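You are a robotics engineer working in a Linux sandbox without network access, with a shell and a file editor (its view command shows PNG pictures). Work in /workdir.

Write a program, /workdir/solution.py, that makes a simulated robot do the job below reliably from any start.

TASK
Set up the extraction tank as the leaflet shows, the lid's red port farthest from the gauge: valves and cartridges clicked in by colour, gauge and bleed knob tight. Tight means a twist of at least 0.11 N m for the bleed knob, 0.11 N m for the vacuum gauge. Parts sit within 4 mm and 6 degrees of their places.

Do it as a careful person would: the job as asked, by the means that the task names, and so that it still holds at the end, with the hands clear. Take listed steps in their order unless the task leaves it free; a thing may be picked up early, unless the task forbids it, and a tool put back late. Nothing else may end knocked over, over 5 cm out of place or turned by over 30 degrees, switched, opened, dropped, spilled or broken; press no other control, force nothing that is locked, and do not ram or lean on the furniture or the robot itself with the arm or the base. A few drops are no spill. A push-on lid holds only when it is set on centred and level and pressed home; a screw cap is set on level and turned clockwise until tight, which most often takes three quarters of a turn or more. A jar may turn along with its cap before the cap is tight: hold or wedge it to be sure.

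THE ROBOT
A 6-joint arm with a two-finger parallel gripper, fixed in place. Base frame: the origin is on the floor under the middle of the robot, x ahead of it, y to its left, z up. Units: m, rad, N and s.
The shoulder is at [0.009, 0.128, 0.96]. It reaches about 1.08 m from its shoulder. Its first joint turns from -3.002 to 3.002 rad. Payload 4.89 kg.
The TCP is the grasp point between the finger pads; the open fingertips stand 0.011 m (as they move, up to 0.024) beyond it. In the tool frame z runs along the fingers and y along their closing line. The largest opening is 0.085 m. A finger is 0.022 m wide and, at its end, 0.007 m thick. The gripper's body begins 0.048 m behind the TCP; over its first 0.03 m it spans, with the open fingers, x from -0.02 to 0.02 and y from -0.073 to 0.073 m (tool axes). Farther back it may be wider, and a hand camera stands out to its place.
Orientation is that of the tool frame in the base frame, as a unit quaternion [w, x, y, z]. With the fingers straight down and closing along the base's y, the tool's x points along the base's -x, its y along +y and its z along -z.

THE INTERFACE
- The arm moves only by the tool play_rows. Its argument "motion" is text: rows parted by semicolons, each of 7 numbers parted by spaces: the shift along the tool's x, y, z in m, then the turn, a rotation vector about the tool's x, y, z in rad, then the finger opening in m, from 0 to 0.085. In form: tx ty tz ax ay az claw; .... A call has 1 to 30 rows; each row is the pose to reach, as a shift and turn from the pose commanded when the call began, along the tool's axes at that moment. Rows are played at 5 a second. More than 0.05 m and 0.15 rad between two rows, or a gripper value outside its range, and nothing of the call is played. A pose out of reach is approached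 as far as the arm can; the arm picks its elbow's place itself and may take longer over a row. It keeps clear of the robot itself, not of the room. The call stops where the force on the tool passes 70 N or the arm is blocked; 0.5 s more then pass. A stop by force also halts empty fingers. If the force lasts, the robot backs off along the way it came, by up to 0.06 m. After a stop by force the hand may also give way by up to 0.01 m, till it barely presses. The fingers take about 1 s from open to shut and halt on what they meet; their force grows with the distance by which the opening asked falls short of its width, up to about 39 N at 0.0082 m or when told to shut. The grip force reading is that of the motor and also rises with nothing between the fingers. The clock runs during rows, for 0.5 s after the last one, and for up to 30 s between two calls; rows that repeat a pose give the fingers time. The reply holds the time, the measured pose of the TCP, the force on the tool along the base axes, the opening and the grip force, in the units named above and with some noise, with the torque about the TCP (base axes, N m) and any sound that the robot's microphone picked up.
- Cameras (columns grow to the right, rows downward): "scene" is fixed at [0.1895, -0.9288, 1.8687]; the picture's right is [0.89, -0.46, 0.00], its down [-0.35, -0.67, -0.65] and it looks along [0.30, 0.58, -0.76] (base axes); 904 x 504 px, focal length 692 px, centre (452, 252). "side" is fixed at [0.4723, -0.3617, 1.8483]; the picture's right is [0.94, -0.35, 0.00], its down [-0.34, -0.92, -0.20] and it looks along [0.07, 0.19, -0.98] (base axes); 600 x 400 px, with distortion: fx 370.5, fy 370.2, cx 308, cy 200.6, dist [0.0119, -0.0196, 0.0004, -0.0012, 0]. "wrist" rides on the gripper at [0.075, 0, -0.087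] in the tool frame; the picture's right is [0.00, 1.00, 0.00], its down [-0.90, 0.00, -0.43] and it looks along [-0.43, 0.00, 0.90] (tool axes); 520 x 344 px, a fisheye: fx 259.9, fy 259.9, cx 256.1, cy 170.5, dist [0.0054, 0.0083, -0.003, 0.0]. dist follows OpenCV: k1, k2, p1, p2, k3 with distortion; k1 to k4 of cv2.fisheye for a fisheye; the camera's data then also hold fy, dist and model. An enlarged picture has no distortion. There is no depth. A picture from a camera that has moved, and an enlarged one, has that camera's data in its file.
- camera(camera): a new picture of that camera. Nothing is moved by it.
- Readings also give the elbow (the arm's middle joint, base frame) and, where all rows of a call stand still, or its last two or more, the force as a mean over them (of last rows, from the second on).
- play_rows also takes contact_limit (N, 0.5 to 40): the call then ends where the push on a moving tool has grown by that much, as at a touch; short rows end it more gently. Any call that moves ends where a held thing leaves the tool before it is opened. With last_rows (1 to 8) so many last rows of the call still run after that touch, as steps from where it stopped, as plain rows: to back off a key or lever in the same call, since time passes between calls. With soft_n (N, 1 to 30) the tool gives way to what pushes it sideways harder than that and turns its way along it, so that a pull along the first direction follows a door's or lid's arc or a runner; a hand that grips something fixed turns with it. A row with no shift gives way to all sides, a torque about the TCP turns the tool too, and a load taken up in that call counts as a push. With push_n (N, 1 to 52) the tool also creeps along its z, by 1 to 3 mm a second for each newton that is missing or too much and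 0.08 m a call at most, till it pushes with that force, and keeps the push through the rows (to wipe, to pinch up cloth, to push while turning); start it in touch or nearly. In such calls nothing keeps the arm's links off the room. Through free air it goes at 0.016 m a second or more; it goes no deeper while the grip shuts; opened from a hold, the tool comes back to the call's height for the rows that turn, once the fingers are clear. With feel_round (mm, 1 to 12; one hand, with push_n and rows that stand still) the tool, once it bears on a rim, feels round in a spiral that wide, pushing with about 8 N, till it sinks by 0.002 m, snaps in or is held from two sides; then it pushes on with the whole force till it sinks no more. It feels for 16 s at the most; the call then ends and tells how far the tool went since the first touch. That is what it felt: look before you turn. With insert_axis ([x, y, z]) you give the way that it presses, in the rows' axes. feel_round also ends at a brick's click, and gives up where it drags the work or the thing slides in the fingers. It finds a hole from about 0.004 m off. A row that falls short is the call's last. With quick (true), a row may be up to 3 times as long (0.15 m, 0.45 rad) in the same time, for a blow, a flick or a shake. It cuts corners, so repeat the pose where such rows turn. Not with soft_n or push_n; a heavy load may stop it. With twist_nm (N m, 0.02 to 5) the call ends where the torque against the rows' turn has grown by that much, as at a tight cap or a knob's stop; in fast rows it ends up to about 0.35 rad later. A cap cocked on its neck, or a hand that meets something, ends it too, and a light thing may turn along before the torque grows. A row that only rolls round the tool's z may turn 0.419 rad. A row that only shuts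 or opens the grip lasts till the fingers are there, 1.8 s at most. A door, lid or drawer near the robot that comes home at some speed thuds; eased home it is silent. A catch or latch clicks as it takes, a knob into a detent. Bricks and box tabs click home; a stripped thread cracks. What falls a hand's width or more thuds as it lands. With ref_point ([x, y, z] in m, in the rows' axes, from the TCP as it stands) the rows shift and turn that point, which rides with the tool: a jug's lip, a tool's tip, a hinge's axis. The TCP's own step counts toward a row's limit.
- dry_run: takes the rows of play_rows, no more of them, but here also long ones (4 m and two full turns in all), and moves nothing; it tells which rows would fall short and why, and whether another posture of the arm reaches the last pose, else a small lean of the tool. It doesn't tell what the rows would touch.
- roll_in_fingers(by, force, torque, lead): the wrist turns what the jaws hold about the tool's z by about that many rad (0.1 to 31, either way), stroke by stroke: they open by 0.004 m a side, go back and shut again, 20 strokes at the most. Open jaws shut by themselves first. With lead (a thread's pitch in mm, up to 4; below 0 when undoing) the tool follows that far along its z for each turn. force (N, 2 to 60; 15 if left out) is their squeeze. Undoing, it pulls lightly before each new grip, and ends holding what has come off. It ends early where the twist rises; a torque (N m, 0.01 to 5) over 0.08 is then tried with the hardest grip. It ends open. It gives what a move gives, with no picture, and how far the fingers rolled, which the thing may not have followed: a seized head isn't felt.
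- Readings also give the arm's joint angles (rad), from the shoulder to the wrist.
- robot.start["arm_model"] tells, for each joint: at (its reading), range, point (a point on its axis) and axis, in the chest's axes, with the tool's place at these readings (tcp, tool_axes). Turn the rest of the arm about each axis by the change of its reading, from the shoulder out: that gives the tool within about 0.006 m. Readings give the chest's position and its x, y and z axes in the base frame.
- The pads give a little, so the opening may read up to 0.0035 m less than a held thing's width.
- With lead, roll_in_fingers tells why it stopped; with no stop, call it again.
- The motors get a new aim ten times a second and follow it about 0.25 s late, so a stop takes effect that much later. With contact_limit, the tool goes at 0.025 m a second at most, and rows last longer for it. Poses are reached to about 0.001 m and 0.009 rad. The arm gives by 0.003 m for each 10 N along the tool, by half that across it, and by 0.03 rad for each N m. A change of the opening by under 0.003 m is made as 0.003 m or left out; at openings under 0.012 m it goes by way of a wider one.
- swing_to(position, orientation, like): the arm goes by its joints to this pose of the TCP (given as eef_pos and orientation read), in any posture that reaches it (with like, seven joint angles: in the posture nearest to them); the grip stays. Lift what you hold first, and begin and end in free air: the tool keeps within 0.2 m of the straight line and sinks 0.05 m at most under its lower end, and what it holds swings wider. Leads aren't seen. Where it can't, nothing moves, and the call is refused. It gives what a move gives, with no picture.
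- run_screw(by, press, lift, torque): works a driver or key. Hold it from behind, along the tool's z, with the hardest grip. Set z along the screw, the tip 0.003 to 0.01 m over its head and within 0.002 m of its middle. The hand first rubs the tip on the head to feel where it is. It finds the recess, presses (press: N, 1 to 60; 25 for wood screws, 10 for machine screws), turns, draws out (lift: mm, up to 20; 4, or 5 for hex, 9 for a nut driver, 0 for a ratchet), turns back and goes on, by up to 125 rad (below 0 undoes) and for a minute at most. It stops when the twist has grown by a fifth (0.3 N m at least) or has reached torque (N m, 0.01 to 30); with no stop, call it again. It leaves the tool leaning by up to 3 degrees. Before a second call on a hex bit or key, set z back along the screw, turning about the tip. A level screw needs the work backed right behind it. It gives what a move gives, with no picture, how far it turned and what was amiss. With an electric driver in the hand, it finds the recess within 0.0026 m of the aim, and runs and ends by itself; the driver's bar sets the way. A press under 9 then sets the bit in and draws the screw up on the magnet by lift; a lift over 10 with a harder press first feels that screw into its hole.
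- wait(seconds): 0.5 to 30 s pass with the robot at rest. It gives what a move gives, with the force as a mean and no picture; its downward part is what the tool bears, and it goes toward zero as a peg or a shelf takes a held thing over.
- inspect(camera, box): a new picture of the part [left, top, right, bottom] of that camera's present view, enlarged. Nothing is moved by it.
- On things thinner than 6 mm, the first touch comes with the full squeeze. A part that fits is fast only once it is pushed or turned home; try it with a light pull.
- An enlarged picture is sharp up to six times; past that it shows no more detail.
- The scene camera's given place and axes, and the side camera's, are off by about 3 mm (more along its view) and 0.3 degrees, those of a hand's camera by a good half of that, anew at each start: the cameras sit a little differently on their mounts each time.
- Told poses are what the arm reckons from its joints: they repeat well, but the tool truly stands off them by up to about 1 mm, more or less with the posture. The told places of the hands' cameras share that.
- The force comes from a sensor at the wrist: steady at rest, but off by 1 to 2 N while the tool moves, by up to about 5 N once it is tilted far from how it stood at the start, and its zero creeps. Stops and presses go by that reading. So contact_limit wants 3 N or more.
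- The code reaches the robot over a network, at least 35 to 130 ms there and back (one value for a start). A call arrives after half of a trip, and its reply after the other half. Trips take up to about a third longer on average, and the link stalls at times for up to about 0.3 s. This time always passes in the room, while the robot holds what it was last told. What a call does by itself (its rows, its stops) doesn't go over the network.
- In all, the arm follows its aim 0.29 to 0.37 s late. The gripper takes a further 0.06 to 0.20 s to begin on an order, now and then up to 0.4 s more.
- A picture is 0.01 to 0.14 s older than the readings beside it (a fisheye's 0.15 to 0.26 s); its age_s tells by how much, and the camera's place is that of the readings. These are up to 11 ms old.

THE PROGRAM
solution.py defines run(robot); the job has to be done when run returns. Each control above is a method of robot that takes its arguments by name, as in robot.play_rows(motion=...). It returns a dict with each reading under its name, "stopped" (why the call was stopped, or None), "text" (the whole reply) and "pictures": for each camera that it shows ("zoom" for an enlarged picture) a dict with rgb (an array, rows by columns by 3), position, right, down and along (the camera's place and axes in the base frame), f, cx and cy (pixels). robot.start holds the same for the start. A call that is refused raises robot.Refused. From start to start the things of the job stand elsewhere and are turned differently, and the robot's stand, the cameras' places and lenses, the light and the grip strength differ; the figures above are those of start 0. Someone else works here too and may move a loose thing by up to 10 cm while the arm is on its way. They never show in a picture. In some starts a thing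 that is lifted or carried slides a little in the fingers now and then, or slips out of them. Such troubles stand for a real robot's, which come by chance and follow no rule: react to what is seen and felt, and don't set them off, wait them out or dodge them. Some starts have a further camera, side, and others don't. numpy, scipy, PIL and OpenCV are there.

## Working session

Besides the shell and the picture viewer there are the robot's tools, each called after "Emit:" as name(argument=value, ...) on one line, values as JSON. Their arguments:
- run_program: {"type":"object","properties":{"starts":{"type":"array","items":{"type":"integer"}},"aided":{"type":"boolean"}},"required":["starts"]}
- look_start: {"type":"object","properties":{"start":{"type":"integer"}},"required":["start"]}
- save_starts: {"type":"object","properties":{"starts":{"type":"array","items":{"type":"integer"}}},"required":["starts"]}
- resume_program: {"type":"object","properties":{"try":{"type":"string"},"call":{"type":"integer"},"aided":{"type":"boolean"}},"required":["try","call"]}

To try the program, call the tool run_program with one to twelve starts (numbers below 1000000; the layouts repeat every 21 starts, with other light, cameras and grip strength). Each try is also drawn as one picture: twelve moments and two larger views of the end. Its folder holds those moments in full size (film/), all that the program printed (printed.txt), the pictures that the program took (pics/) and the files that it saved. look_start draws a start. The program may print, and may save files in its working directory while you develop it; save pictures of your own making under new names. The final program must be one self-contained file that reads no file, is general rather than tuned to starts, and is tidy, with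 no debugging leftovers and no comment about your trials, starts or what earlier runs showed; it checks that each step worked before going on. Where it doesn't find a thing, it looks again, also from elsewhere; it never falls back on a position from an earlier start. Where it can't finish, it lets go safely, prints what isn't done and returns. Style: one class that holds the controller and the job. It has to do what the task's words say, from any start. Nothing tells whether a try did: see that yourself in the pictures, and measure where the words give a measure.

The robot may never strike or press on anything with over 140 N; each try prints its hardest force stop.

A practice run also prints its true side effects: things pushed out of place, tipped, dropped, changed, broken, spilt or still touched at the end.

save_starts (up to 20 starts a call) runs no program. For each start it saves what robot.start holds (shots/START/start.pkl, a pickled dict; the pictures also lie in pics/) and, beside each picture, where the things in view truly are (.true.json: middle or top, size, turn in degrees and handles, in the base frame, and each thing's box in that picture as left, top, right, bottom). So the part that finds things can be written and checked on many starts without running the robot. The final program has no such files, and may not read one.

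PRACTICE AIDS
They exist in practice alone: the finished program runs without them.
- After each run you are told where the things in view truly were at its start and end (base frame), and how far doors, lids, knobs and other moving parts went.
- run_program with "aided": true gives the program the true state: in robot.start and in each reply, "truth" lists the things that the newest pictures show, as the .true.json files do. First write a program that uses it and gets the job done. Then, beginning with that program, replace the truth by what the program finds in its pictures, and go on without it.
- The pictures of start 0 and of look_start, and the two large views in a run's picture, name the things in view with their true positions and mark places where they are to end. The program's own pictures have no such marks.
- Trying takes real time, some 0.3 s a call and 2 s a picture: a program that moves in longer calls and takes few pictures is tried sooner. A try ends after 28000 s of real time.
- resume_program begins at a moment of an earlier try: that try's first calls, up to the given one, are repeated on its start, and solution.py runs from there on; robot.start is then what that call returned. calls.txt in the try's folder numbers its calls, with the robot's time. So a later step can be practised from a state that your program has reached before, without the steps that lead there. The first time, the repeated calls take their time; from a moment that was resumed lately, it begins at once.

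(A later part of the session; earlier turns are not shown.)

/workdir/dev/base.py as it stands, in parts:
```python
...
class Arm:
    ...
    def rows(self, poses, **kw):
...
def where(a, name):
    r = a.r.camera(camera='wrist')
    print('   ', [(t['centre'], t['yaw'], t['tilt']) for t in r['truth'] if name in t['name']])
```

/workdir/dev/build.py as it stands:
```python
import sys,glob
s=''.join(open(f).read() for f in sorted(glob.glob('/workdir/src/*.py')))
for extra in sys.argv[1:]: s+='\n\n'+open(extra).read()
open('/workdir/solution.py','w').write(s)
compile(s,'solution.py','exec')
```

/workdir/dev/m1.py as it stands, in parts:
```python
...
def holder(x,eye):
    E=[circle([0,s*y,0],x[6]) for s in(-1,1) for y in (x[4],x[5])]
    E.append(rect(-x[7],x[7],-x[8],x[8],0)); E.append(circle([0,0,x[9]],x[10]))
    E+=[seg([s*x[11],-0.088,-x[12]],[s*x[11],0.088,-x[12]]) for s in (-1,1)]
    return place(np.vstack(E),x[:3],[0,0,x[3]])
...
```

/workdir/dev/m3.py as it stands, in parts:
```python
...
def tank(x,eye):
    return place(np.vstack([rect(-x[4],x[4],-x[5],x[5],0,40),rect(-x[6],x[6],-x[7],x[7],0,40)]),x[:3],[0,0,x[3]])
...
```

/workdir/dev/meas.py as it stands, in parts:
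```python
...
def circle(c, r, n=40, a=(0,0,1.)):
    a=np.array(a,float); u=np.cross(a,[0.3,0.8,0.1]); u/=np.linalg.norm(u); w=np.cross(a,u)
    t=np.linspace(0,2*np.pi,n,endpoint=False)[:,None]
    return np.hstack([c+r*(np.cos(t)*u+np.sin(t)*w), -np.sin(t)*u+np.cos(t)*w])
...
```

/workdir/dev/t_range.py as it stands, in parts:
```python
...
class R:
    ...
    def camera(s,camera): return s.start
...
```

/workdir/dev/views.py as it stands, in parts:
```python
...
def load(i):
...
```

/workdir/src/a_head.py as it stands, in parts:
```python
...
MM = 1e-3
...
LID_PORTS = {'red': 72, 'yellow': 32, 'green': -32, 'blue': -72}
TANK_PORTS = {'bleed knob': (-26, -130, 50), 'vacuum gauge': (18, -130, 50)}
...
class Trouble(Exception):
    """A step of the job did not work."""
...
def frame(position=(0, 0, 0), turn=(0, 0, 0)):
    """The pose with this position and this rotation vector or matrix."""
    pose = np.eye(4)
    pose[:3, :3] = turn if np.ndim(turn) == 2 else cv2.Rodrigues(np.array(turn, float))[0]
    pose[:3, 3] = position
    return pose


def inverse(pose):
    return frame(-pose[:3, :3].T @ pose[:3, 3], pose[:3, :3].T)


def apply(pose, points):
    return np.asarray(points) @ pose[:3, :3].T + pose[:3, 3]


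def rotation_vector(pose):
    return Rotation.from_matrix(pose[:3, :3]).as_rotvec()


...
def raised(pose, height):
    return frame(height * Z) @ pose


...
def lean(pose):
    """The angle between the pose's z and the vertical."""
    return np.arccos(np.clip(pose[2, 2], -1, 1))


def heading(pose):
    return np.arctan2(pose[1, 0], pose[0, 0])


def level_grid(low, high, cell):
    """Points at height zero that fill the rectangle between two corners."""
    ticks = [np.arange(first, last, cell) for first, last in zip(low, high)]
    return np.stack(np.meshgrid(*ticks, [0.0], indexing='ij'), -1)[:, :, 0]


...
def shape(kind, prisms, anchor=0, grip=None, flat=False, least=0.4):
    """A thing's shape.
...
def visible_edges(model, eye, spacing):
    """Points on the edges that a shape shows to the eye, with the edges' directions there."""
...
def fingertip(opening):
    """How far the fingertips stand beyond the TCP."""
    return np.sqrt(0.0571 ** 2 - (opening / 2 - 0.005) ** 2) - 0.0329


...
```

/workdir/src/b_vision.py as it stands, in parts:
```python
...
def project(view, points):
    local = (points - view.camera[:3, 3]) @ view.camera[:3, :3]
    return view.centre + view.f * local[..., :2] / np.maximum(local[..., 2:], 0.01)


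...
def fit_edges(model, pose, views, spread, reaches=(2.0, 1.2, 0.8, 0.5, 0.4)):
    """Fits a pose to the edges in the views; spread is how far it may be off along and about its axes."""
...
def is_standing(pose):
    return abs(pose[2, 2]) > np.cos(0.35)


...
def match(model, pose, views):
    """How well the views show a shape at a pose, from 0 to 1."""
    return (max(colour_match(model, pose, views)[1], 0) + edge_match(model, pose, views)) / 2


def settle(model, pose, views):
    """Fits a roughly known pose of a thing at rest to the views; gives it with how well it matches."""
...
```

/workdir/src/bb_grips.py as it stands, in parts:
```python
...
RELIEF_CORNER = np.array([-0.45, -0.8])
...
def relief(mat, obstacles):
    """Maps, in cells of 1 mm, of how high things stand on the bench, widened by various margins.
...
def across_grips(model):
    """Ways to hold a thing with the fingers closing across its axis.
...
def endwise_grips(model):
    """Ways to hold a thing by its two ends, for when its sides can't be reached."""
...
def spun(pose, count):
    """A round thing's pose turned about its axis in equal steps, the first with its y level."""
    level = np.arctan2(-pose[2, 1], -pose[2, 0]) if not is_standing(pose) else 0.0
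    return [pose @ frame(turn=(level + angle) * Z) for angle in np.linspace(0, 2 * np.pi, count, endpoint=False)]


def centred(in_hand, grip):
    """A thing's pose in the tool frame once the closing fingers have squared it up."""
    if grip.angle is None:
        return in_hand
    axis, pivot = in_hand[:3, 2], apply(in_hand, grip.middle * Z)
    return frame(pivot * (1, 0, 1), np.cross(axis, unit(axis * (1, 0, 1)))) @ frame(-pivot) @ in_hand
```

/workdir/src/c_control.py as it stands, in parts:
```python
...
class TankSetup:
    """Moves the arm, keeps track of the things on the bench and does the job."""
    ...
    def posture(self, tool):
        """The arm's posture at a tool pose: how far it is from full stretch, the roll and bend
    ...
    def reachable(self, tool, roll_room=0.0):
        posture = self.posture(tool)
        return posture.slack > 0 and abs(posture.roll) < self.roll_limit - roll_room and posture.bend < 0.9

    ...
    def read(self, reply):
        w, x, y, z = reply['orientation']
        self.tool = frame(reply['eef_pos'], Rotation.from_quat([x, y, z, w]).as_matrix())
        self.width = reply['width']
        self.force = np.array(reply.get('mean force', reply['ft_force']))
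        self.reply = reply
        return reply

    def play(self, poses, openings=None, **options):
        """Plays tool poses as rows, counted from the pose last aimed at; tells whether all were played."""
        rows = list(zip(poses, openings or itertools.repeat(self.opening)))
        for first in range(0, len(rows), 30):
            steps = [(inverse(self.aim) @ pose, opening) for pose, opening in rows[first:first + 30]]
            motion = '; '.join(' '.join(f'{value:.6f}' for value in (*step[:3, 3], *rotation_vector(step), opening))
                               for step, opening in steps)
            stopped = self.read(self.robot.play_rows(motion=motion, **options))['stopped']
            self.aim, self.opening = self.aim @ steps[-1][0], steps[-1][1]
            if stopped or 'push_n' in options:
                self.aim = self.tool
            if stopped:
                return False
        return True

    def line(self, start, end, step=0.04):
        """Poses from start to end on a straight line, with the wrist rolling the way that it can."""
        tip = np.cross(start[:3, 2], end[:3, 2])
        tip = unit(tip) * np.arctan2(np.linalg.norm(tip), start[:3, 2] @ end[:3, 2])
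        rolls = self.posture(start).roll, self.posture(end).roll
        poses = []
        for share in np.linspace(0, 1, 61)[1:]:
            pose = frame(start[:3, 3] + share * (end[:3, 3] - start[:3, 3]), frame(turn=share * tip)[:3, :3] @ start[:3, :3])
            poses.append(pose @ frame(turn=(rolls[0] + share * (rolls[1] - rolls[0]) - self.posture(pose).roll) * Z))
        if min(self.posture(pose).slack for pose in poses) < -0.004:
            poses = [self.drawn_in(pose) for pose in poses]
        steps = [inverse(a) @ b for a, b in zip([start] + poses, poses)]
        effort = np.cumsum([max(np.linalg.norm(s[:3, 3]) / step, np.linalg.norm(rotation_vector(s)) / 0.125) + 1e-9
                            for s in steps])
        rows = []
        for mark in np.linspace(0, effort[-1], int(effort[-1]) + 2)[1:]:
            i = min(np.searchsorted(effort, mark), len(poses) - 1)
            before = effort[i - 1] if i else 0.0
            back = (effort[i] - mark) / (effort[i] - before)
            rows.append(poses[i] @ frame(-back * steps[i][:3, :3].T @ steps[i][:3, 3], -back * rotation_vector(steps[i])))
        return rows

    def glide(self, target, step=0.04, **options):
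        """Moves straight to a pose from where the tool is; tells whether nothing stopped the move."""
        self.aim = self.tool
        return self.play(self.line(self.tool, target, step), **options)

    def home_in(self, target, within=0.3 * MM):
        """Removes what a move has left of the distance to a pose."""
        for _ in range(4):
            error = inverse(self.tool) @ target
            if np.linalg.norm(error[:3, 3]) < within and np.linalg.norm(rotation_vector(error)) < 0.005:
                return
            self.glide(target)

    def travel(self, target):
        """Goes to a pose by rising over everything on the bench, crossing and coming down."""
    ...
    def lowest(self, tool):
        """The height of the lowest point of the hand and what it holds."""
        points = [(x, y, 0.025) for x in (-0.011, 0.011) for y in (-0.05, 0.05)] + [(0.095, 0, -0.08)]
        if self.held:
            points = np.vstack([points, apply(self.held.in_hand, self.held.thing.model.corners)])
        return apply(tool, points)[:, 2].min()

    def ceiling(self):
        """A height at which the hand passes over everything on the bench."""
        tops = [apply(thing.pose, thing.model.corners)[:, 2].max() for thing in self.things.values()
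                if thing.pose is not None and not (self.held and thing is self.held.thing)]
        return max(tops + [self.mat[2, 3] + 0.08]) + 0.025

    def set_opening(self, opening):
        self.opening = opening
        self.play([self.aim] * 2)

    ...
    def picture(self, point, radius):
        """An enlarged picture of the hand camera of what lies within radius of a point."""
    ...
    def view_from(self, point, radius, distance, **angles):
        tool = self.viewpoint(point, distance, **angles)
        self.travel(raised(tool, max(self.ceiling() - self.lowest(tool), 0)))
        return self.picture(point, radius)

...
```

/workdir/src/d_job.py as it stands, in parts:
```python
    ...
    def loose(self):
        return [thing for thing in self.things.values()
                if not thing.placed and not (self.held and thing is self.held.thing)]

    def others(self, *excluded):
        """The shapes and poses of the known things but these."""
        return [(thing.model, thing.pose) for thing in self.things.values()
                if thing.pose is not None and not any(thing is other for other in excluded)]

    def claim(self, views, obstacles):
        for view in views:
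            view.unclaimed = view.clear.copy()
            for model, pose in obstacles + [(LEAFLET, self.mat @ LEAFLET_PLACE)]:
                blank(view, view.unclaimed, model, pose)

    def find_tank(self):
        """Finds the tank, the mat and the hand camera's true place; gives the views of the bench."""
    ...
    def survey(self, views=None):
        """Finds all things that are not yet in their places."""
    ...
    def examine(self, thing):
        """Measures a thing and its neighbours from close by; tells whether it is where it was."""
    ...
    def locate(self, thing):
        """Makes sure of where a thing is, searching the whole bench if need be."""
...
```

```bash
cd /workdir && cat runs/014_start2/log.txt | cut -c1-260; tail -4 runs/014_start2/calls.txt
```

```text
[115] examine bleed knob at [ 747.2 -389.9  764.9] tilt 0.0 q 0.51 | err [0.2 0.1 0.9] tilt 0 (1)
[120] late bleed knob at [ 747.2 -389.9  764.9] tilt 0.0 q 0.75 | err [0.2 0.1 0.9] tilt 0 (2)
[129] closed bleed knob tcp [ 747.4 -390.4  789.3] w 21.7 g 44.3 F [-0.4  0.8  0.5] T [-0.13, -0.05, 0.0] stop None
[136] in hand bleed knob at [ 767.1 -180.4  825.3] tilt 0.5 q 0.66 moved [-0.2 -0.3 -1.6] [ 0.1 -0.2  0. ] | err [0.1 0.6 0.3] tilt 0 (3)
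left 0.010104369743672036
[141] touch  tcp [ 766.3 -179.9  835.2] w 21.7 g 43.9 F [-0.8  1.2  1. ] T [-0.15, -0.07, 0.0] stop stopped in row 3: the force on the tool changed by as much as was asked; the commanded pose now lies on the row's line, as far along as the tool got
0 turned 1.40 w 22.0 t0 0.01 z0 835.2 [ 766.6 -180.2  834.9] [-0.7  0.9  0.3] [-0.12, -0.19, 0.01] None 147.0
1 turned 2.80 w 22.0 t0 0.01 z0 834.9 [ 766.5 -180.3  834.4] [-1.5  0.9  0.4] [-0.12, -0.3, 0.0] None 153.0
2 turned 4.20 w 21.7 t0 -0.05 z0 834.6 [ 766.7 -180.2  834.3] [-1.1 -0.2 -0.1] [-0.04, -0.12, 0.04] None 161.0
3 turned 5.60 w 22.0 t0 0.0 z0 834.3 [ 766.8 -180.3  834. ] [-1.3  1.   0.4] [-0.33, -0.18, -0.02] None 167.4
4 turned 7.00 w 21.7 t0 0.01 z0 834.1 [ 766.9 -180.   833.8] [-0.7 -0.3  0.7] [0.01, -0.06, 0.01] None 173.8
5 turned 8.40 w 22.0 t0 -0.02 z0 833.8 [ 767.1 -179.9  833.6] [-0.7  1.1  1.1] [-0.37, -0.12, 0.0] None 181.5
6 turned 9.80 w 21.7 t0 0.02 z0 833.6 [ 767.1 -179.9  833.3] [0.3 0.4 0.5] [-0.08, 0.03, -0.03] None 188.2
7 turned 11.20 w 22.0 t0 0.0 z0 832.9 [ 766.9 -180.   832.7] [-0.7  1.3  0.4] [-0.37, -0.13, -0.01] None 195.2
8 turned 12.60 w 22.0 t0 0.01 z0 832.9 [ 766.9 -179.9  832.5] [-0.3  0.2  0.3] [-0.04, -0.05, 0.03] None 202.6
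9 turned 14.00 w 21.7 t0 -0.02 z0 832.6 [ 766.9 -179.9  832.4] [-0.4  0.4  0.8] [-0.06, -0.07, 0.01] None 209.4
10 turned 15.40 w 22.0 t0 0.02 z0 832.4 [ 767.1 -180.   832.1] [-1.4  0.6  1.3] [-0.27, -0.22, -0.02] None 215.6
11 turned 16.80 w 21.7 t0 -0.01 z0 831.6 [ 767.  -180.1  831.3] [-1.   0.5  0.4] [-0.11, -0.13, 0.03] None 222.4
12 turned 18.20 w 22.0 t0 0.0 z0 831.5 [ 767.  -180.   831.2] [-0.6  1.4  0.1] [-0.39, -0.08, 0.0] None 229.8
13 turned 19.60 w 21.7 t0 0.02 z0 831.2 [ 767.  -180.1  831.1] [-1.5  0.2  0.6] [-0.2, -0.25, 0.03] None 236.0
14 turned 21.00 w 22.0 t0 0.03 z0 831.3 [ 767.1 -180.3  831.1] [-1.5  1.4  0.7] [-0.29, -0.29, -0.02] None 242.5
15 turned 22.40 w 22.0 t0 0.0 z0 830.5 [ 766.7 -179.7  830.2] [ 0.2  0.5 -0.4] [-0.09, -0.04, 0.0] None 248.8
16 turned 23.80 w 21.7 t0 0.0 z0 830.7 [ 766.7 -180.1  830.4] [-0.8  1.  -0.2] [-0.16, -0.1, 0.02] None 254.8
17 turned 25.20 w 22.0 t0 0.01 z0 830.2 [ 766.6 -180.3  829.7] [-1.1  1.1  0.4] [-0.17, -0.11, 0.0] None 261.2
18 turned 26.60 w 21.7 t0 -0.03 z0 830.0 [ 766.8 -180.1  829.7] [-1.1  1.   0.4] [-0.11, -0.18, 0.02] None 268.6
19 turned 28.00 w 22.0 t0 0.0 z0 829.3 [ 766.8 -179.8  829.1] [-1.   1.2 -0.2] [-0.07, -0.19, -0.01] None 275.0
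20 turned 29.40 w 21.7 t0 0.01 z0 829.3 [ 766.8 -180.   829. ] [-0.3  0.5  0.3] [-0.1, 0.0, 0.0] None 281.4
21 turned 30.80 w 22.0 t0 0.0 z0 829.1 [ 766.7 -180.1  828.8] [-2.2  0.5  0.5] [-0.07, -0.3, 0.01] None 288.7
22 turned 32.20 w 22.0 t0 0.01 z0 828.6 [ 766.9 -180.   828.4] [-1.1  1.4 -0.2] [-0.26, -0.17, 0.02] None 294.9
23 turned 33.60 w 21.7 t0 -0.01 z0 828.6 [ 766.7 -180.2  828.3] [-0.4  0.7  2.9] [-0.1, 0.0, 0.01] None 302.1
24 turned 35.00 w 22.0 t0 0.01 z0 828.1 [ 766.8 -180.2  827.8] [-1.2  0.5  0.1] [-0.26, -0.19, 0.01] None 308.3
25 turned 36.40 w 21.7 t0 0.01 z0 827.6 [ 767.  -179.9  827.3] [2.7 2.  2.7] [-0.3, -0.12, 0.0] None 314.4
132 308.3 s play_rows
133 311.8 s play_rows
134 314.4 s play_rows
135 317.8 s play_rows
```

```bash
cd /workdir && cat > solution.py <<'E'
def run(robot):
    print(robot.start['text'])
E
```

```text
(no output)
```

Emit:
resume_program(try="014_start2", call=135)

```text
start 2: the program ran to its end; ended at 318 s after 0 calls; force stops 0; side effects: xt bleed is still touched; picture: runs/015_start2/film.png
truly, at the start (base frame, m): vial holder middle [0.602, 0.195, 0.781], turned -90.0 degrees; collecting vial middle [0.646, -0.232, 0.776], turned 125.0 degrees; collecting vial middle [0.799, -0.352, 0.776], turned -108.0 degrees; collecting vial middle [0.71, -0.226, 0.776], turned -146.0 degrees; collecting vial middle [0.847, -0.324, 0.776], turned 126.0 degrees; tank lid middle [0.767, 0.2, 0.776], turned -90.0 degrees; red flow valve middle [0.677, 0.174, 0.768], turned -90.0 degrees; red cartridge middle [0.667, -0.312, 0.788], turned -90.0 degrees; yellow flow valve middle [0.677, 0.278, 0.768], turned -90.0 degrees; yellow cartridge middle [0.695, -0.4, 0.757], turned -109.0 degrees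; green flow valve middle [0.675, 0.089, 0.756], turned 158.0 degrees; green cartridge middle [0.624, -0.165, 0.757], turned -109.0 degrees; blue flow valve middle [0.677, 0.226, 0.768], turned -90.0 degrees; blue cartridge middle [0.632, -0.375, 0.757], turned 90.0 degrees; bleed knob middle [0.747, -0.39, 0.764], turned -90.0 degrees; vacuum gauge middle [0.747, -0.31, 0.772], turned -90.0 degrees
truly, at the end (base frame, m): vial holder middle [0.602, 0.195, 0.781], turned -90.0 degrees; collecting vial middle [0.646, -0.232, 0.776], turned 125.0 degrees; collecting vial middle [0.799, -0.352, 0.776], turned -108.0 degrees; collecting vial middle [0.71, -0.226, 0.776], turned -146.0 degrees; collecting vial middle [0.847, -0.324, 0.776], turned 126.0 degrees; tank lid middle [0.767, 0.2, 0.776], turned -90.0 degrees; red flow valve middle [0.677, 0.174, 0.768], turned -90.0 degrees; red cartridge middle [0.667, -0.312, 0.788], turned -90.0 degrees; yellow flow valve middle [0.677, 0.278, 0.768], turned -90.0 degrees; yellow cartridge middle [0.697, -0.401, 0.757], turned -28.0 degrees; green flow valve middle [0.676, 0.092, 0.757], turned 60.0 degrees; green cartridge middle [0.626, -0.166, 0.757], turned -28.0 degrees; blue flow valve middle [0.677, 0.226, 0.768], turned -90.0 degrees; blue cartridge middle [0.634, -0.375, 0.757], turned 8.0 degrees; bleed knob middle [0.767, -0.18, 0.801], turned 85.0 degrees; vacuum gauge middle [0.747, -0.31, 0.772], turned -90.0 degrees
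clock: 317.8
eef_pos: [0.7666, -0.1795, 0.8343]
orientation: [-0.001, 0.908, -0.42, -0.002]
ft_force: [-0.5, -0.1, 0.1]
mean force: [-0.24, 0.22, -0.22]
torque: [-0.07, 0.01, 0.02]
width: 0.022
grip_force: 43.6
joint angles: [-0.435, 0.724, 0.0, 1.388, 2.105, 1.567, -2.71]
elbow: [0.318, -0.1119, 1.2782]
joints allow a turn about the tool's z of: [5.76, -0.349]
chest position: [-0.0001, -0.0, 0.9599]
chest axes: [[1.0, 0.0, 0.0], [0.0, 1.0, 0.0], [0.0, 0.0, 1.0]]
```

```bash
cd /workdir && python3 - <<'E'
p='src/c_control.py'; s=open(p).read()
old=s[s.index("        rows = list(zip(poses"):s.index("    def line(self")]
new='''        rows = list(zip(poses, openings or itertools.repeat(self.opening)))
        for first in range(0, len(rows), 30):
            steps = [(inverse(self.aim) @ pose, opening) for pose, opening in rows[first:first + 30]]
            motion = '; '.join(' '.join(f'{value:.6f}' for value in (*step[:3, 3], *rotation_vector(step), opening))
                               for step, opening in steps)
            stopped = self.read(self.robot.play_rows(motion=motion, **options))['stopped']
            self.aim, self.opening = rows[first:first + 30][-1]
            if stopped or 'push_n' in options:
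                self.aim = self.tool
            if stopped:
                return False
        return True

'''
s=s.replace(old,new)
open(p,'w').write(s)
E
python3 dev/build.py dev/notes.py dev/x2.py
python3 - <<'E'
import json,collections,glob
T=collections.defaultdict(list)
for i in range(20):
    d=json.load(open(f'/workdir/shots/{i}/pics/000_scene.true.json'))
    n=collections.Counter()
    for t in d['things']:
        k=t['name'].split()[-1]; T[k].append((t['tilt'],i)); n[k]+=1
    if sum(n.values())!=16: print(i,dict(n))
for k,v in T.items():
    c=collections.defaultdict(list)
    for t,i in v: c[t].append(i)
    print(k,{t:(len(l) if len(l)>4 else l) for t,l in sorted(c.items())})
E
```

```text
holder {0: 19, 4: [6]}
vial {0: 79, 90: [15]}
lid {0: 19, 6: [14]}
valve {0: 31, 90: 43, 93: [12, 12], 94: [6, 16, 17], 97: [12]}
cartridge {0: 13, 43: [10], 67: [7], 73: [3], 74: [10], 81: [4, 12, 19], 88: 57, 90: [3, 14], 96: [17]}
knob {0: 19, 180: [7]}
gauge {0: 19, 90: [17]}
```

Emit:
run_program(starts=[2], aided=true)

```text
start 2: the program crashed; ended at 131 s after 74 calls; force stops 0; side effects: none; picture: runs/016_start2/film.png
truly, at the start (base frame, m): vial holder middle [0.602, 0.195, 0.781], turned -90.0 degrees; collecting vial middle [0.646, -0.232, 0.776], turned 125.0 degrees; collecting vial middle [0.799, -0.352, 0.776], turned -108.0 degrees; collecting vial middle [0.71, -0.226, 0.776], turned -146.0 degrees; collecting vial middle [0.847, -0.324, 0.776], turned 126.0 degrees; tank lid middle [0.767, 0.2, 0.776], turned -90.0 degrees; red flow valve middle [0.677, 0.174, 0.768], turned -90.0 degrees; red cartridge middle [0.667, -0.312, 0.788], turned -90.0 degrees; yellow flow valve middle [0.677, 0.278, 0.768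], turned -90.0 degrees; yellow cartridge middle [0.695, -0.4, 0.757], turned -109.0 degrees; green flow valve middle [0.675, 0.089, 0.756], turned 158.0 degrees; green cartridge middle [0.624, -0.165, 0.757], turned -109.0 degrees; blue flow valve middle [0.677, 0.226, 0.768], turned -90.0 degrees; blue cartridge middle [0.632, -0.375, 0.757], turned 90.0 degrees; bleed knob middle [0.747, -0.39, 0.764], turned -90.0 degrees; vacuum gauge middle [0.747, -0.31, 0.772], turned -90.0 degrees
truly, at the end (base frame, m): vial holder middle [0.602, 0.195, 0.781], turned -90.0 degrees; collecting vial middle [0.646, -0.232, 0.776], turned 125.0 degrees; collecting vial middle [0.799, -0.352, 0.776], turned -108.0 degrees; collecting vial middle [0.71, -0.226, 0.776], turned -146.0 degrees; collecting vial middle [0.847, -0.324, 0.776], turned 126.0 degrees; tank lid middle [0.767, 0.2, 0.776], turned -90.0 degrees; red flow valve middle [0.677, 0.174, 0.768], turned -90.0 degrees; red cartridge middle [0.667, -0.312, 0.788], turned -90.0 degrees; yellow flow valve middle [0.677, 0.278, 0.768], turned -90.0 degrees; yellow cartridge middle [0.697, -0.401, 0.757], turned -28.0 degrees; green flow valve middle [0.676, 0.092, 0.757], turned 60.0 degrees; green cartridge middle [0.626, -0.166, 0.757], turned -28.0 degrees; blue flow valve middle [0.677, 0.226, 0.768], turned -90.0 degrees; blue cartridge middle [0.634, -0.375, 0.757], turned 8.0 degrees; bleed knob middle [0.735, -0.364, 0.77], turned -151.0 degrees; vacuum gauge middle [0.747, -0.31, 0.772], turned -90.0 degrees
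Traceback (most recent call last):
  File "solution.py", line 1217, in run
    job.check_in_hand()
    ~~~~~~~~~~~~~~~~~^^
  File "solution.py", line 1122, in check_in_hand
    raise Trouble(f'the {held.thing.name} has left the fingers')
<run_path>.Trouble: the bleed knob has left the fingers
```

```bash
cd /workdir; cat runs/016_start2/log.txt | cut -c1-260 | tail -n +26
```

```text
(no output)
```

```bash
cd /workdir && cat runs/016_start2/log.txt | cut -c1-260; tail -5 runs/016_start2/calls.txt; cat > solution.py <<'E'
def run(robot):
    print(robot.start['text'], robot.start['stopped'], list(robot.start))
E
```

```text
[115] examine bleed knob at [ 747.2 -389.9  764.9] tilt 0.0 q 0.51 | err [0.2 0.1 0.9] tilt 0 (1)
[120] late bleed knob at [ 747.2 -389.9  764.9] tilt 0.0 q 0.83 | err [0.2 0.1 0.9] tilt 0 (2)
[128] closed bleed knob tcp [ 747.2 -389.4  787.9] w 21.7 g 43.5 F [-0.   0.9  0.8] T [-0.12, 0.01, -0.02] stop None
70 123.4 s play_rows
71 126.1 s play_rows
72 128.0 s play_rows
73 129.7 s play_rows
74 131.1 s play_rows
```

Emit:
resume_program(try="016_start2", call=74)

```text
start 2: the program ran to its end; ended at 131 s after 0 calls; force stops 0; side effects: none; picture: runs/017_start2/film.png
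truly, at the start (base frame, m): vial holder middle [0.602, 0.195, 0.781], turned -90.0 degrees; collecting vial middle [0.646, -0.232, 0.776], turned 125.0 degrees; collecting vial middle [0.799, -0.352, 0.776], turned -108.0 degrees; collecting vial middle [0.71, -0.226, 0.776], turned -146.0 degrees; collecting vial middle [0.847, -0.324, 0.776], turned 126.0 degrees; tank lid middle [0.767, 0.2, 0.776], turned -90.0 degrees; red flow valve middle [0.677, 0.174, 0.768], turned -90.0 degrees; red cartridge middle [0.667, -0.312, 0.788], turned -90.0 degrees; yellow flow valve middle [0.677, 0.278, 0.768], turned -90.0 degrees; yellow cartridge middle [0.695, -0.4, 0.757], turned -109.0 degrees; green flow valve middle [0.675, 0.089, 0.756], turned 158.0 degrees; green cartridge middle [0.624, -0.165, 0.757], turned -109.0 degrees; blue flow valve middle [0.677, 0.226, 0.768], turned -90.0 degrees; blue cartridge middle [0.632, -0.375, 0.757], turned 90.0 degrees; bleed knob middle [0.747, -0.39, 0.764], turned -90.0 degrees; vacuum gauge middle [0.747, -0.31, 0.772], turned -90.0 degrees
truly, at the end (base frame, m): vial holder middle [0.602, 0.195, 0.781], turned -90.0 degrees; collecting vial middle [0.646, -0.232, 0.776], turned 125.0 degrees; collecting vial middle [0.799, -0.352, 0.776], turned -108.0 degrees; collecting vial middle [0.71, -0.226, 0.776], turned -146.0 degrees; collecting vial middle [0.847, -0.324, 0.776], turned 126.0 degrees; tank lid middle [0.767, 0.2, 0.776], turned -90.0 degrees; red flow valve middle [0.677, 0.174, 0.768], turned -90.0 degrees; red cartridge middle [0.667, -0.312, 0.788], turned -90.0 degrees; yellow flow valve middle [0.677, 0.278, 0.768], turned -90.0 degrees; yellow cartridge middle [0.697, -0.401, 0.757], turned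 -28.0 degrees; green flow valve middle [0.676, 0.092, 0.757], turned 60.0 degrees; green cartridge middle [0.626, -0.166, 0.757], turned -28.0 degrees; blue flow valve middle [0.677, 0.226, 0.768], turned -90.0 degrees; blue cartridge middle [0.634, -0.375, 0.757], turned 8.0 degrees; bleed knob middle [0.736, -0.364, 0.77], turned -151.0 degrees; vacuum gauge middle [0.747, -0.31, 0.772], turned -90.0 degrees
clock: 131.1
eef_pos: [0.749, -0.3633, 0.8906]
orientation: [0.002, 0.017, 1.0, -0.001]
ft_force: [-0.6, -0.2, 0.5]
torque: [0.05, -0.08, 0.01]
width: 0.0
grip_force: 35.7
joint angles: [-0.658, 0.775, 0.0, 1.138, 1.916, 1.571, -0.625]
elbow: [0.2991, -0.176, 1.2639]
joints allow a turn about the tool's z of: [3.665, -2.443]
chest position: [-0.0001, -0.0001, 0.9599]
chest axes: [[1.0, -0.0001, 0.0], [0.0001, 1.0, 0.0001], [0.0, -0.0001, 1.0]]
stopped in row 4: the held thing left the tool; the commanded pose is now the measured one stopped in row 4: the held thing left the tool; the commanded pose is now the measured one ['stopped', 'text', 'clock', 'eef_pos', 'orientation', 'ft_force', 'torque', 'width', 'grip_force', 'joint angles', 'elbow', "joints allow a turn about the tool's z of", 'chest position', 'chest axes', 'stopped in row 4', 'pictures', 'arm_model']
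```

```bash
cd /workdir && cat > src/e_hand.py <<'E'
    # ------------------------------------------------------------ taking and carrying

    def creep(self, target, limit=4.0):
        """Moves slowly to a pose, but only up to a touch; gives the distance that is left."""
        self.glide(target, step=0.003, contact_limit=limit)
        return np.linalg.norm(target[:3, 3] - self.tool[:3, 3])

    def holding(self):
        return self.held is not None and -0.004 < self.width - self.held.grip.width < 0.0055

    def check_hold(self):
        if not self.holding():
            raise Trouble(f'the {self.held.thing.name} is not between the fingers')

    def take(self, plan):
        """Grips a thing as planned and lifts it."""
        thing, model = plan.thing, plan.thing.model
        self.opening = plan.take.opening
        self.travel(raised(plan.take.tool, 0.03))
        views = [self.picture(apply(thing.pose, model.middle), model.size + 0.012)]
        self.claim(views, self.others(thing))
        pose = self.refit_at_rest(thing, views)
        quality = match(model, pose, views)
        self.note('late', thing, pose, quality, views, thing.pose)
        if quality < 0.6 * model.least:
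            raise Trouble(f'the {thing.name} is no longer where it was')
        target = pose @ inverse(thing.pose) @ plan.take.tool
        thing.pose = target @ plan.in_hand
        self.home_in(raised(target, 0.028))
        if self.creep(target) > 2.5 * MM:
            raise Trouble(f'the fingers met something beside the {thing.name}')
        if self.reply['stopped']:
            self.glide(raised(self.tool, MM))
        plan.in_hand = centred(inverse(self.tool) @ thing.pose, plan.grip)
        self.held = plan
        self.set_opening(0.0)
        self.note('closed', thing)
        self.check_hold()
        self.glide(raised(self.tool, 0.035), step=0.008)
        self.check_hold()
        thing.pose = None

    def refit_at_rest(self, thing, views):
        """A thing's pose after it may have rolled or rocked a little."""
        if thing.model.flat or is_standing(thing.pose):
            return thing.pose
        start = spun(thing.pose, 1)[0]
        pose = fit_edges(thing.model, start, views, [2e-4, 0.002, 2e-4, 0.05, 0.003, 1e-4], (3, 2, 1.2, 0.8, 0.5))
        return pose @ inverse(start) @ thing.pose

    def check_in_hand(self):
        """Measures how the held thing sits between the fingers."""
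        self.check_hold()
        held, model = self.held, self.held.thing.model
        pose = self.tool @ held.in_hand
        views = [self.picture(apply(pose, model.middle), model.size + 0.012)]
        spread = [0.002, 0.002, 0.002, 0.05, 0.05, 0.05] if model.flat else [0.001, 0.0002, 0.002, 0.005, 0.05, 1e-4]
        fitted = fit_edges(model, pose, views, spread, (3, 2, 1.2, 0.8, 0.5, 0.3))
        self.note('in hand', held.thing, fitted, match(model, fitted, views), views, pose)
        if model.flat:
            held.in_hand = inverse(self.tool) @ fitted

    def tool_for(self, pose):
        """The tool's pose that brings the held thing to a pose."""
        return pose @ inverse(self.held.in_hand)

    def lower(self, goal, depth, rise=0.0):
        """Carries the held thing over a goal that lies at a depth and lowers it up to a touch,
        or to a rise above the goal; gives how high above the goal it then is."""
        self.travel(self.tool_for(raised(goal, depth + 0.015)))
        self.check_in_hand()
        self.home_in(self.tool_for(raised(goal, depth + 0.005)))
        self.creep(self.tool_for(raised(goal, rise or -0.003)))
        self.check_hold()
        self.note('lowered %.1f' % (1e3 * self.height_over(goal)), self.held.thing)
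        return self.height_over(goal)

    def height_over(self, goal):
        return (self.tool @ self.held.in_hand)[2, 3] - goal[2, 3]

    def let_go(self, opening):
        """Opens the fingers and draws them up; notes where the thing was left."""
        self.held.thing.pose = self.tool @ self.held.in_hand
        self.held = None
        self.set_opening(opening)
        self.glide(raised(self.tool, 0.03), step=0.01)

    # ------------------------------------------------------------ making room

    def free_spot(self, thing):
        """The place on the mat, on the robot's side of the tank, with the most room round it."""
        ground = relief(self.mat, self.others(thing))
        room = cv2.distanceTransform(np.uint8(np.abs(ground.heights[1]) < MM), cv2.DIST_L2, 5)
        cells = level_grid(RELIEF_CORNER, -RELIEF_CORNER, MM)
        merit = np.minimum(room * MM, 0.075) - 0.03 * np.linalg.norm(cells - (-0.16, 0, 0), axis=2)
        return self.mat @ frame(cells.reshape(-1, 3)[np.where(cells[..., 0] < -0.05, merit, -1).argmax()])

    def resting_poses(self, thing, upright):
        """Poses on the free spot of the mat, upright or lying, from which a thing is easy to take."""
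        model, spot = thing.model, self.free_spot(thing)
        turns = [frame(turn=np.pi / 2 * Z * side) for side in (0, 2)] if upright else [
            frame(turn=angle * Z) @ frame(turn=-np.pi / 2 * Y) for angle in (0, -0.7, 0.7)]
        poses = [turn @ frame(-model.middle) for turn in turns]
        return [spot @ raised(pose, -apply(pose, model.corners)[:, 2].min()) for pose in poses]

    def set_down(self, goal):
        self.lower(goal, 0.0)
        self.let_go(self.held.give.opening)

    def restage(self, thing):
        """Moves a thing to a free spot, upright if it has to be and can be; tells whether there was a way."""
        model = thing.model
        grips = across_grips(model)
        ways = [(True, grips)] * (model.kind not in ('valve', 'cartridge'))
        ways += [(False, grips), (False, endwise_grips(model))] * (not model.flat)
        for upright, grips in ways:
            if plan := self.plan(thing, self.resting_poses(thing, upright), grips):
                self.note(f'restage upright={upright} angle={plan.grip.angle}', thing)
                self.take(plan)
                self.set_down(plan.goal)
                return True
        return False

    def make_room(self, thing):
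        """Moves a thing that can't be taken as needed to a free spot, or else what lies nearest to it."""
        if self.restage(thing):
            return
        middle = apply(thing.pose, thing.model.middle)
        gaps = [(np.linalg.norm(apply(other.pose, other.model.corners) - middle, axis=1).min(), other)
                for other in self.loose() if other is not thing and other.pose is not None]
        for gap, other in sorted(gaps, key=lambda pair: pair[0]):
            if gap < 0.07 and self.examine(other) and self.restage(other):
                return
        raise Trouble(f'there is no room for the fingers at the {thing.name}')

    def fetch(self, thing, goals, rise):
        """Takes a thing in such a way that it can be brought to one of the goals."""
        for _ in range(5):
            self.locate(thing)
            if plan := self.plan(thing, goals, across_grips(thing.model), rise):
                self.note(f'plan angle={np.degrees(plan.grip.angle):.0f} firm={plan.grip.firmness:.1f} foot={plan.grip.foot * 1e3:.1f} rise={plan.rise * 1e3:.1f} merit={plan.merit:.1f} open={plan.take.opening * 1e3:.1f}', thing)
                self.take(plan)
                return plan
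            self.make_room(thing)
        raise Trouble(f'the {thing.name} could not be taken')

    def recover(self):
        """Brings the hand up and empties it after a step went wrong."""
        held = self.held
        if held and not (self.holding() and held.thing.pose is None):
            self.held = None
            self.set_opening(held.take.opening)
        self.glide(raised(self.tool, max(self.ceiling() - self.lowest(self.tool), 0.01)), step=0.01)
        if self.holding():
            upright = is_standing(self.tool @ held.in_hand)
            goals = [pose for goal in self.resting_poses(held.thing, upright) for pose in spun(goal, 8 if upright else 2)]
            self.set_down(max(goals, key=lambda goal: -self.tool_for(goal)[2, 2] + self.reachable(self.tool_for(goal))
                              - 0.1 * abs(self.posture(self.tool_for(goal)).roll)))
        self.held = None
E
cat > src/f_steps.py <<'E'

    # ------------------------------------------------------------ the steps of the leaflet

    def seat_of(self, thing):
        """The pose in which a thing is to end."""
        kind, colour = thing.model.kind, thing.name.split()[0]
        if kind in ('knob', 'gauge'):
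            return self.tank.pose @ frame(np.array(TANK_PORTS[thing.name]) * MM - 0.01 * Z)
        if kind in ('holder', 'lid'):
            return self.tank.pose @ frame((0.028 if kind == 'holder' else 0.09) * Z)
        if kind == 'vial':
            return self.holder.pose @ frame((0, thing.hole * MM, -0.019))
        if kind == 'valve':
            return self.lid.pose @ frame((0, LID_PORTS[colour] * MM, -0.02))
        return self.things[f'{colour} valve'].pose @ frame(0.027 * Z)

    def measure_tank(self):
        """Measures where the tank stands now, and moves what sits on it along."""
        views = [self.view_from(apply(self.tank.pose, (0, y, 0.06)), 0.075, 0.24, sideways=sideways, tilt=tilt)
                 for y, sideways, tilt in ((-0.115, -0.4, 0.15), (-0.115, 0.4, 0.15), (0.06, 0, 0.15))]
        self.note('tank', self.tank, self.tank.pose, 0, views)

    def start_thread(self, thing):
        """Sets the knob or the gauge into its port."""
        seat = self.seat_of(thing)
        lowest_foot = 0.03 if thing.model.kind == 'gauge' else 0.012
        plan = self.fetch(thing, [seat], lambda grip: 0.0 if grip.angle == 0 and grip.foot > lowest_foot else None)
        seat = min((seat @ frame(turn=side * np.pi / 2 * Z) for side in (1, -1)),
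                   key=lambda pose: abs(self.posture(pose @ plan.grip.tool).roll))
        half = 0.42 if thing.model.kind == 'gauge' else 0.7
        start = self.tool_for(frame())
        plan.in_hand = plan.in_hand @ frame(turn=heading(inverse(plan.grip.tool @ plan.in_hand)) * Z)
        height = self.lower(seat @ frame(turn=half * Z), 0.01)
        self.screw(thing, seat, half, height)

    def screw(self, thing, seat, half, height):
        plan = self.held
        wide = plan.grip.width + 0.007
        pitch = 1.5 * MM / (2 * np.pi)

        def tool_at(angle, height):
            return raised(seat, max(height, 0.0)) @ plan.grip.tool @ frame(turn=angle * Z)

        for stroke in range(70):
            angles = np.linspace(-half, half, int(2 * half / 0.14) + 2)[1:]
            turning = self.play([tool_at(angle, height - (angle + half) * pitch) for angle in angles], twist_nm=0.07)
            now = heading(inverse(tool_at(0, 0)) @ self.aim)
            height -= (now + half) * pitch
            self.note(f'stroke {stroke} {height * 1e3:.1f}', thing)
            if stroke == 0:
                self.play([raised(self.aim, 0.002)] * 4)
                self.note('pull', thing)
                self.play([raised(self.aim, -0.002)])
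                height = 0.0082 - 2 * half * pitch
            if not turning:
                base = self.tool
                for j in range(20):
                    self.play([base @ frame(turn=0.03 * (j + 1) * Z)] * 3)
                    self.note('tight %.2f %.3f' % (0.03 * (j + 1), heading(inverse(base) @ self.tool)), thing)
                    if abs(self.reply['torque'][2]) > 0.3:
                        break
                break
            back = np.linspace(now, -half, int(2 * half / 0.14) + 2)
            self.play([self.aim] + [tool_at(angle, height) for angle in back] + [tool_at(-half, height)] * 2,
                      [wide] * (len(back) + 1) + [0.0] * 2)
        self.let_go(wide)
        thing.pose = seat

    def set_holder(self, thing):
        self.measure_tank()
        seat = self.seat_of(thing)
        plan = self.fetch(thing, [seat, seat @ frame(turn=np.pi * Z)], lambda grip: 0.0 if grip.angle == 0 else None)
        self.lower(plan.goal, 0.075)
        self.let_go(plan.give.opening)
        self.examine_placed(thing)

    def examine_placed(self, thing):
        point = apply(thing.pose, thing.model.middle)
        views = [self.view_from(point, thing.model.size + 0.015, 0.26, sideways=sideways, tilt=tilt)
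                 for sideways, tilt in ((-0.35, 0.1), (0, 0.45), (0.35, 0.1))]
        self.claim(views, [])
        pose, quality = settle(thing.model, thing.pose, views)
        self.note('placed', thing, pose, quality, views, self.seat_of(thing))
        thing.pose = pose

    def set_vial(self, thing):
        plan = self.fetch(thing, [self.seat_of(thing)], lambda grip: 0.0 if grip.angle == 0 else None)
        self.lower(plan.goal, 0.02)
        self.let_go(plan.give.opening)
        self.examine_placed(thing)

    def set_lid(self, thing):
        self.measure_tank()
        plan = self.fetch(thing, [self.seat_of(thing)], lambda grip: 0.0 if abs(grip.angle) < 0.3 else None)
        self.lower(plan.goal, 0.008)
        self.let_go(plan.give.opening)
        self.examine_placed(thing)

    def plug_in(self, thing):
        seat = self.seat_of(thing)
        stem = thing.model.prisms[0].high

        def rise(grip):
            needed = max(stem + 0.0015 - grip.foot, 0.0)
            return needed if needed <= (0.01 if thing.model.kind == 'valve' else 0) else None

        plan = self.fetch(thing, [seat], rise)
        self.lower(plan.goal, stem, plan.rise)
        self.let_go(plan.give.opening)
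        self.examine_placed(thing)
        top = apply(seat, thing.model.corners[:, 2].max() * Z)
        tool = frame(top + fingertip(0.0) * Z, self.mat[:3, :3] @ frame(turn=np.pi * Y)[:3, :3])
        self.opening = 0.0
        self.travel(raised(tool, 0.02))
        self.home_in(raised(tool, 0.02))
        self.creep(raised(tool, -0.003))
        self.note('press touch %.1f' % (1e3 * (self.tool[2, 3] - tool[2, 3])), thing)
        for force in (8, 16, 24, 32, 40, 50):
            self.play([self.tool] * 8, push_n=force)
            self.note('press %d %.1f' % (force, 1e3 * (self.tool[2, 3] - tool[2, 3])), thing)
        self.glide(raised(self.tool, 0.04), step=0.01)
        self.examine_placed(thing)

    def take_stock(self):
        self.survey(self.find_tank())

    def attempt(self, step, thing):
        """Does a step, trying again if it goes wrong."""
        for _ in range(5):
            try:
                step(thing)
                thing.placed = True
                return
            except (Trouble, self.robot.Refused) as trouble:
                self.note(f'TROUBLE {trouble}')
                self.recover()
        raise Trouble(f'the {thing.name} could not be put in its place')

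    def work(self):
        if self.mat is None:
            self.take_stock()
        vials = [thing for thing in self.things.values() if thing.model.kind == 'vial']
        for vial, hole in zip(vials, LID_PORTS.values()):
            vial.hole = hole
        steps = [(self.start_thread, self.things[name]) for name in TANK_PORTS]
        steps += [(self.set_holder, self.holder)] + [(self.set_vial, vial) for vial in vials] + [(self.set_lid, self.lid)]
        steps += [(self.plug_in, self.things[f'{colour} {kind}']) for kind in ('valve', 'cartridge') for colour in LID_PORTS]
        for step, thing in steps:
            if not thing.placed:
                self.attempt(step, thing)


def run(robot):
    TankSetup(robot).work()
E
cat > dev/notes.py <<'E'
import json, os, pickle, base64, zlib
_count = [0]
_calls = [0]
def _tname(n):
    if n.startswith('vial ') and n != 'vial holder': return 'collecting vial'
    return {'lid': 'tank lid'}.get(n, n.replace(' valve', ' flow valve'))
_STD = ('clock', 'eef_pos', 'orientation', 'ft_force', 'mean force', 'torque', 'width', 'grip_force', 'joint', 'elbow', 'chest', 'stopped in')
def _note(self, what, thing=None, pose=None, quality=None, views=(), before=None):
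    out = f"[{self.reply.get('clock', 0):.0f}|{_calls[0]}] {what} {thing.name if thing else ''}"
    if pose is not None:
        c = apply(pose, thing.model.middle)
        out += f' at {(c * 1e3).round(1)} tilt {np.degrees(lean(pose)):.1f} q {quality:.2f}'
        if before is not None:
            d = inverse(before) @ pose
            out += f' moved {((apply(d, thing.model.middle) - thing.model.middle) * 1e3).round(1)} {np.degrees(rotation_vector(d)).round(1)}'
        T = [t for t in (getattr(self, 'truth', None) or []) if t['name'] == _tname(thing.name)]
        if T:
            t = min(T, key=lambda t: np.linalg.norm(c - t['centre']))
            out += f" | err {((c - t['centre']) * 1e3).round(1)} tilt {t.get('tilt')}"
    elif not views:
        r = self.reply
        out += f" tcp {(self.tool[:3, 3] * 1e3).round(1)} w {self.width * 1e3:.1f} F {self.force.round(1)} T {r['torque']} {(r['stopped'] or '')[8:60]} "
        out += ' / '.join(l for l in r['text'].split('\n') if not l.startswith(_STD))[:300]
    if views:
        ims = []
        for v in views:
            im = (v.rgb * 255).astype(np.uint8)
            if pose is not None:
                e = visible_edges(thing.model, apply(inverse(pose), v.camera[:3, 3]), 5 * v.pixel)
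                for p in project(v, apply(pose, e[:, :3])):
                    cv2.circle(im, tuple(int(x) for x in np.round(p)), 1, (255, 0, 255), -1)
            ims.append(cv2.resize(im, (520, 520)))
        _count[0] += 1
        name = f"n{_count[0]:03d}_{what.split()[0]}_{thing.name.replace(' ', '') if thing else ''}"
        cv2.imwrite(name + '.jpg', np.hstack(ims)[..., ::-1])
        if KEEP_VIEWS:
            pickle.dump(dict(pose=pose, before=before, name=thing and thing.name, mat=self.mat, tank=self.tank.pose, truth=getattr(self, 'truth', None),
                             things={n: (t.pose, t.placed) for n, t in self.things.items()},
                             views=[dict(jpg=cv2.imencode('.jpg', (v.rgb * 255).round().astype(np.uint8), [1, 97])[1], told=v.camera, f=v.f, centre=v.centre, pixel=v.pixel, clear=zlib.compress(v.clear.tobytes()), tool=v.tool, unclaimed=zlib.compress(v.unclaimed.tobytes())) for v in views]), open(name + '.pkl', 'wb'))
        out += f' ({_count[0]})'
    LOG.write(out + '\n'); LOG.flush()
KEEP_VIEWS = True
LOG = open('log.txt', 'w')
def log(*a):
    LOG.write(' '.join(str(x) for x in a) + '\n'); LOG.flush()
TankSetup.note = _note
class _Spy:
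    def __init__(self, robot, job): self.__dict__.update(_r=robot, _j=job)
    def __getattr__(self, name):
        f = getattr(self._r, name)
        if not callable(f) or name == 'Refused': return f
        def call(**k):
            r = f(**k)
            _calls[0] += 1
            if r.get('truth'): self._j.truth = r['truth']
            extra = [l for l in r['text'].split('\n') if 'sound' in l or 'heard' in l or 'left the tool' in l or 'short' in l or 'blocked' in l or 'passed' in l]
            if extra: log(f'    call {_calls[0]} {name}:', ' / '.join(extra)[:250])
            return r
        return call
def _save(self, tag):
    state = {k: v for k, v in self.__dict__.items() if k not in ('robot', 'things', 'tank', 'lid', 'holder', 'reply', 'lens', 'truth', 'held')}
    state['lens'] = {k: (v if k != 'rgb' else np.zeros(v.shape[:2] + (0,))) for k, v in self.lens.items()}
    state['_things'] = {n: {k: v for k, v in vars(t).items() if k != 'model'} for n, t in self.things.items()}
    state['_calls'] = _calls[0]
    pickle.dump(state, open(f'cp{_calls[0]:04d}.state', 'wb'))
    log(f'== checkpoint {_calls[0]} {tag}')
_init = TankSetup.__init__
def _new_init(self, robot):
    if RESUME:
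        TankSetup.learn_arm = lambda self: None
    _init(self, robot); self.robot = _Spy(robot, self)
    if RESUME:
        state = pickle.loads(base64.b64decode(RESUME))
        for n, d in state.pop('_things').items(): vars(self.things[n]).update(d)
        _calls[0] = state.pop('_calls')
        self.__dict__.update(state)
TankSetup.__init__ = _new_init
_attempt = TankSetup.attempt
def _new_attempt(self, step, thing, *a):
    _save(self, f'before {thing.name}')
    if STOP and thing.name.startswith(STOP): raise SystemExit
    return _attempt(self, step, thing, *a)
TankSetup.attempt = _new_attempt
E
cat > dev/build.py <<'E'
"""build.py [extra.py ...] [resume=runs/X/cpNNNN.state] [stop=name]"""
import sys,glob,base64
s=''.join(open(f).read() for f in sorted(glob.glob('/workdir/src/*.py')))
opts=dict(a.split('=',1) for a in sys.argv[1:] if '=' in a)
extras=[a for a in sys.argv[1:] if '=' not in a]
if extras:
    s+='\n\nRESUME = %r\nSTOP = %r\n'%(base64.b64encode(open(opts['resume'],'rb').read()).decode() if 'resume' in opts else None, opts.get('stop'))
for extra in extras: s+='\n\n'+open(extra).read()
open('/workdir/solution.py','w').write(s)
compile(s,'solution.py','exec')
E
sed -i '/start = self.tool_for(frame())/d' src/f_steps.py
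python3 dev/build.py dev/notes.py
```

```text
(no output)
```

Emit:
run_program(starts=[2], aided=true)

```text
start 2: the program crashed; ended at 333 s after 185 calls; force stops 0; side effects: none; picture: runs/018_start2/film.png
truly, at the start (base frame, m): vial holder middle [0.602, 0.195, 0.781], turned -90.0 degrees; collecting vial middle [0.646, -0.232, 0.776], turned 125.0 degrees; collecting vial middle [0.799, -0.352, 0.776], turned -108.0 degrees; collecting vial middle [0.71, -0.226, 0.776], turned -146.0 degrees; collecting vial middle [0.847, -0.324, 0.776], turned 126.0 degrees; tank lid middle [0.767, 0.2, 0.776], turned -90.0 degrees; red flow valve middle [0.677, 0.174, 0.768], turned -90.0 degrees; red cartridge middle [0.667, -0.312, 0.788], turned -90.0 degrees; yellow flow valve middle [0.677, 0.278, 0.768], turned -90.0 degrees; yellow cartridge middle [0.695, -0.4, 0.757], turned -109.0 degrees; green flow valve middle [0.675, 0.089, 0.756], turned 158.0 degrees; green cartridge middle [0.624, -0.165, 0.757], turned -109.0 degrees; blue flow valve middle [0.677, 0.226, 0.768], turned -90.0 degrees; blue cartridge middle [0.632, -0.375, 0.757], turned 90.0 degrees; bleed knob middle [0.747, -0.39, 0.764], turned -90.0 degrees; vacuum gauge middle [0.747, -0.31, 0.772], turned -90.0 degrees
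truly, at the end (base frame, m): vial holder middle [0.602, 0.195, 0.781], turned -90.0 degrees; collecting vial middle [0.646, -0.232, 0.776], turned 125.0 degrees; collecting vial middle [0.799, -0.352, 0.776], turned -108.0 degrees; collecting vial middle [0.71, -0.226, 0.776], turned -146.0 degrees; collecting vial middle [0.847, -0.324, 0.776], turned 126.0 degrees; tank lid middle [0.767, 0.2, 0.776], turned -90.0 degrees; red flow valve middle [0.677, 0.174, 0.768], turned -90.0 degrees; red cartridge middle [0.667, -0.312, 0.788], turned -90.0 degrees; yellow flow valve middle [0.677, 0.278, 0.768], turned -90.0 degrees; yellow cartridge middle [0.697, -0.401, 0.757], turned -28.0 degrees; green flow valve middle [0.676, 0.092, 0.757], turned 60.0 degrees; green cartridge middle [0.626, -0.166, 0.757], turned -28.0 degrees; blue flow valve middle [0.677, 0.226, 0.768], turned -90.0 degrees; blue cartridge middle [0.634, -0.375, 0.757], turned 8.0 degrees; bleed knob middle [0.764, -0.218, 0.759], turned -178.0 degrees; vacuum gauge middle [0.747, -0.31, 0.772], turned -90.0 degrees
Traceback (most recent call last):
  File "solution.py", line 1382, in run
    TankSetup(robot).work()
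    ~~~~~~~~~~~~~~~~~~~~~^^
  File "solution.py", line 1378, in work
    self.attempt(step, thing)
    ~~~~~~~~~~~~^^^^^^^^^^^^^
  File "solution.py", line 1470, in _new_attempt
    return _attempt(self, step, thing, *a)
  File "solution.py", line 1365, in attempt
    raise Trouble(f'the {thing.name} could not be put in its place')
<run_path>.Trouble: the bleed knob could not be put in its place
```

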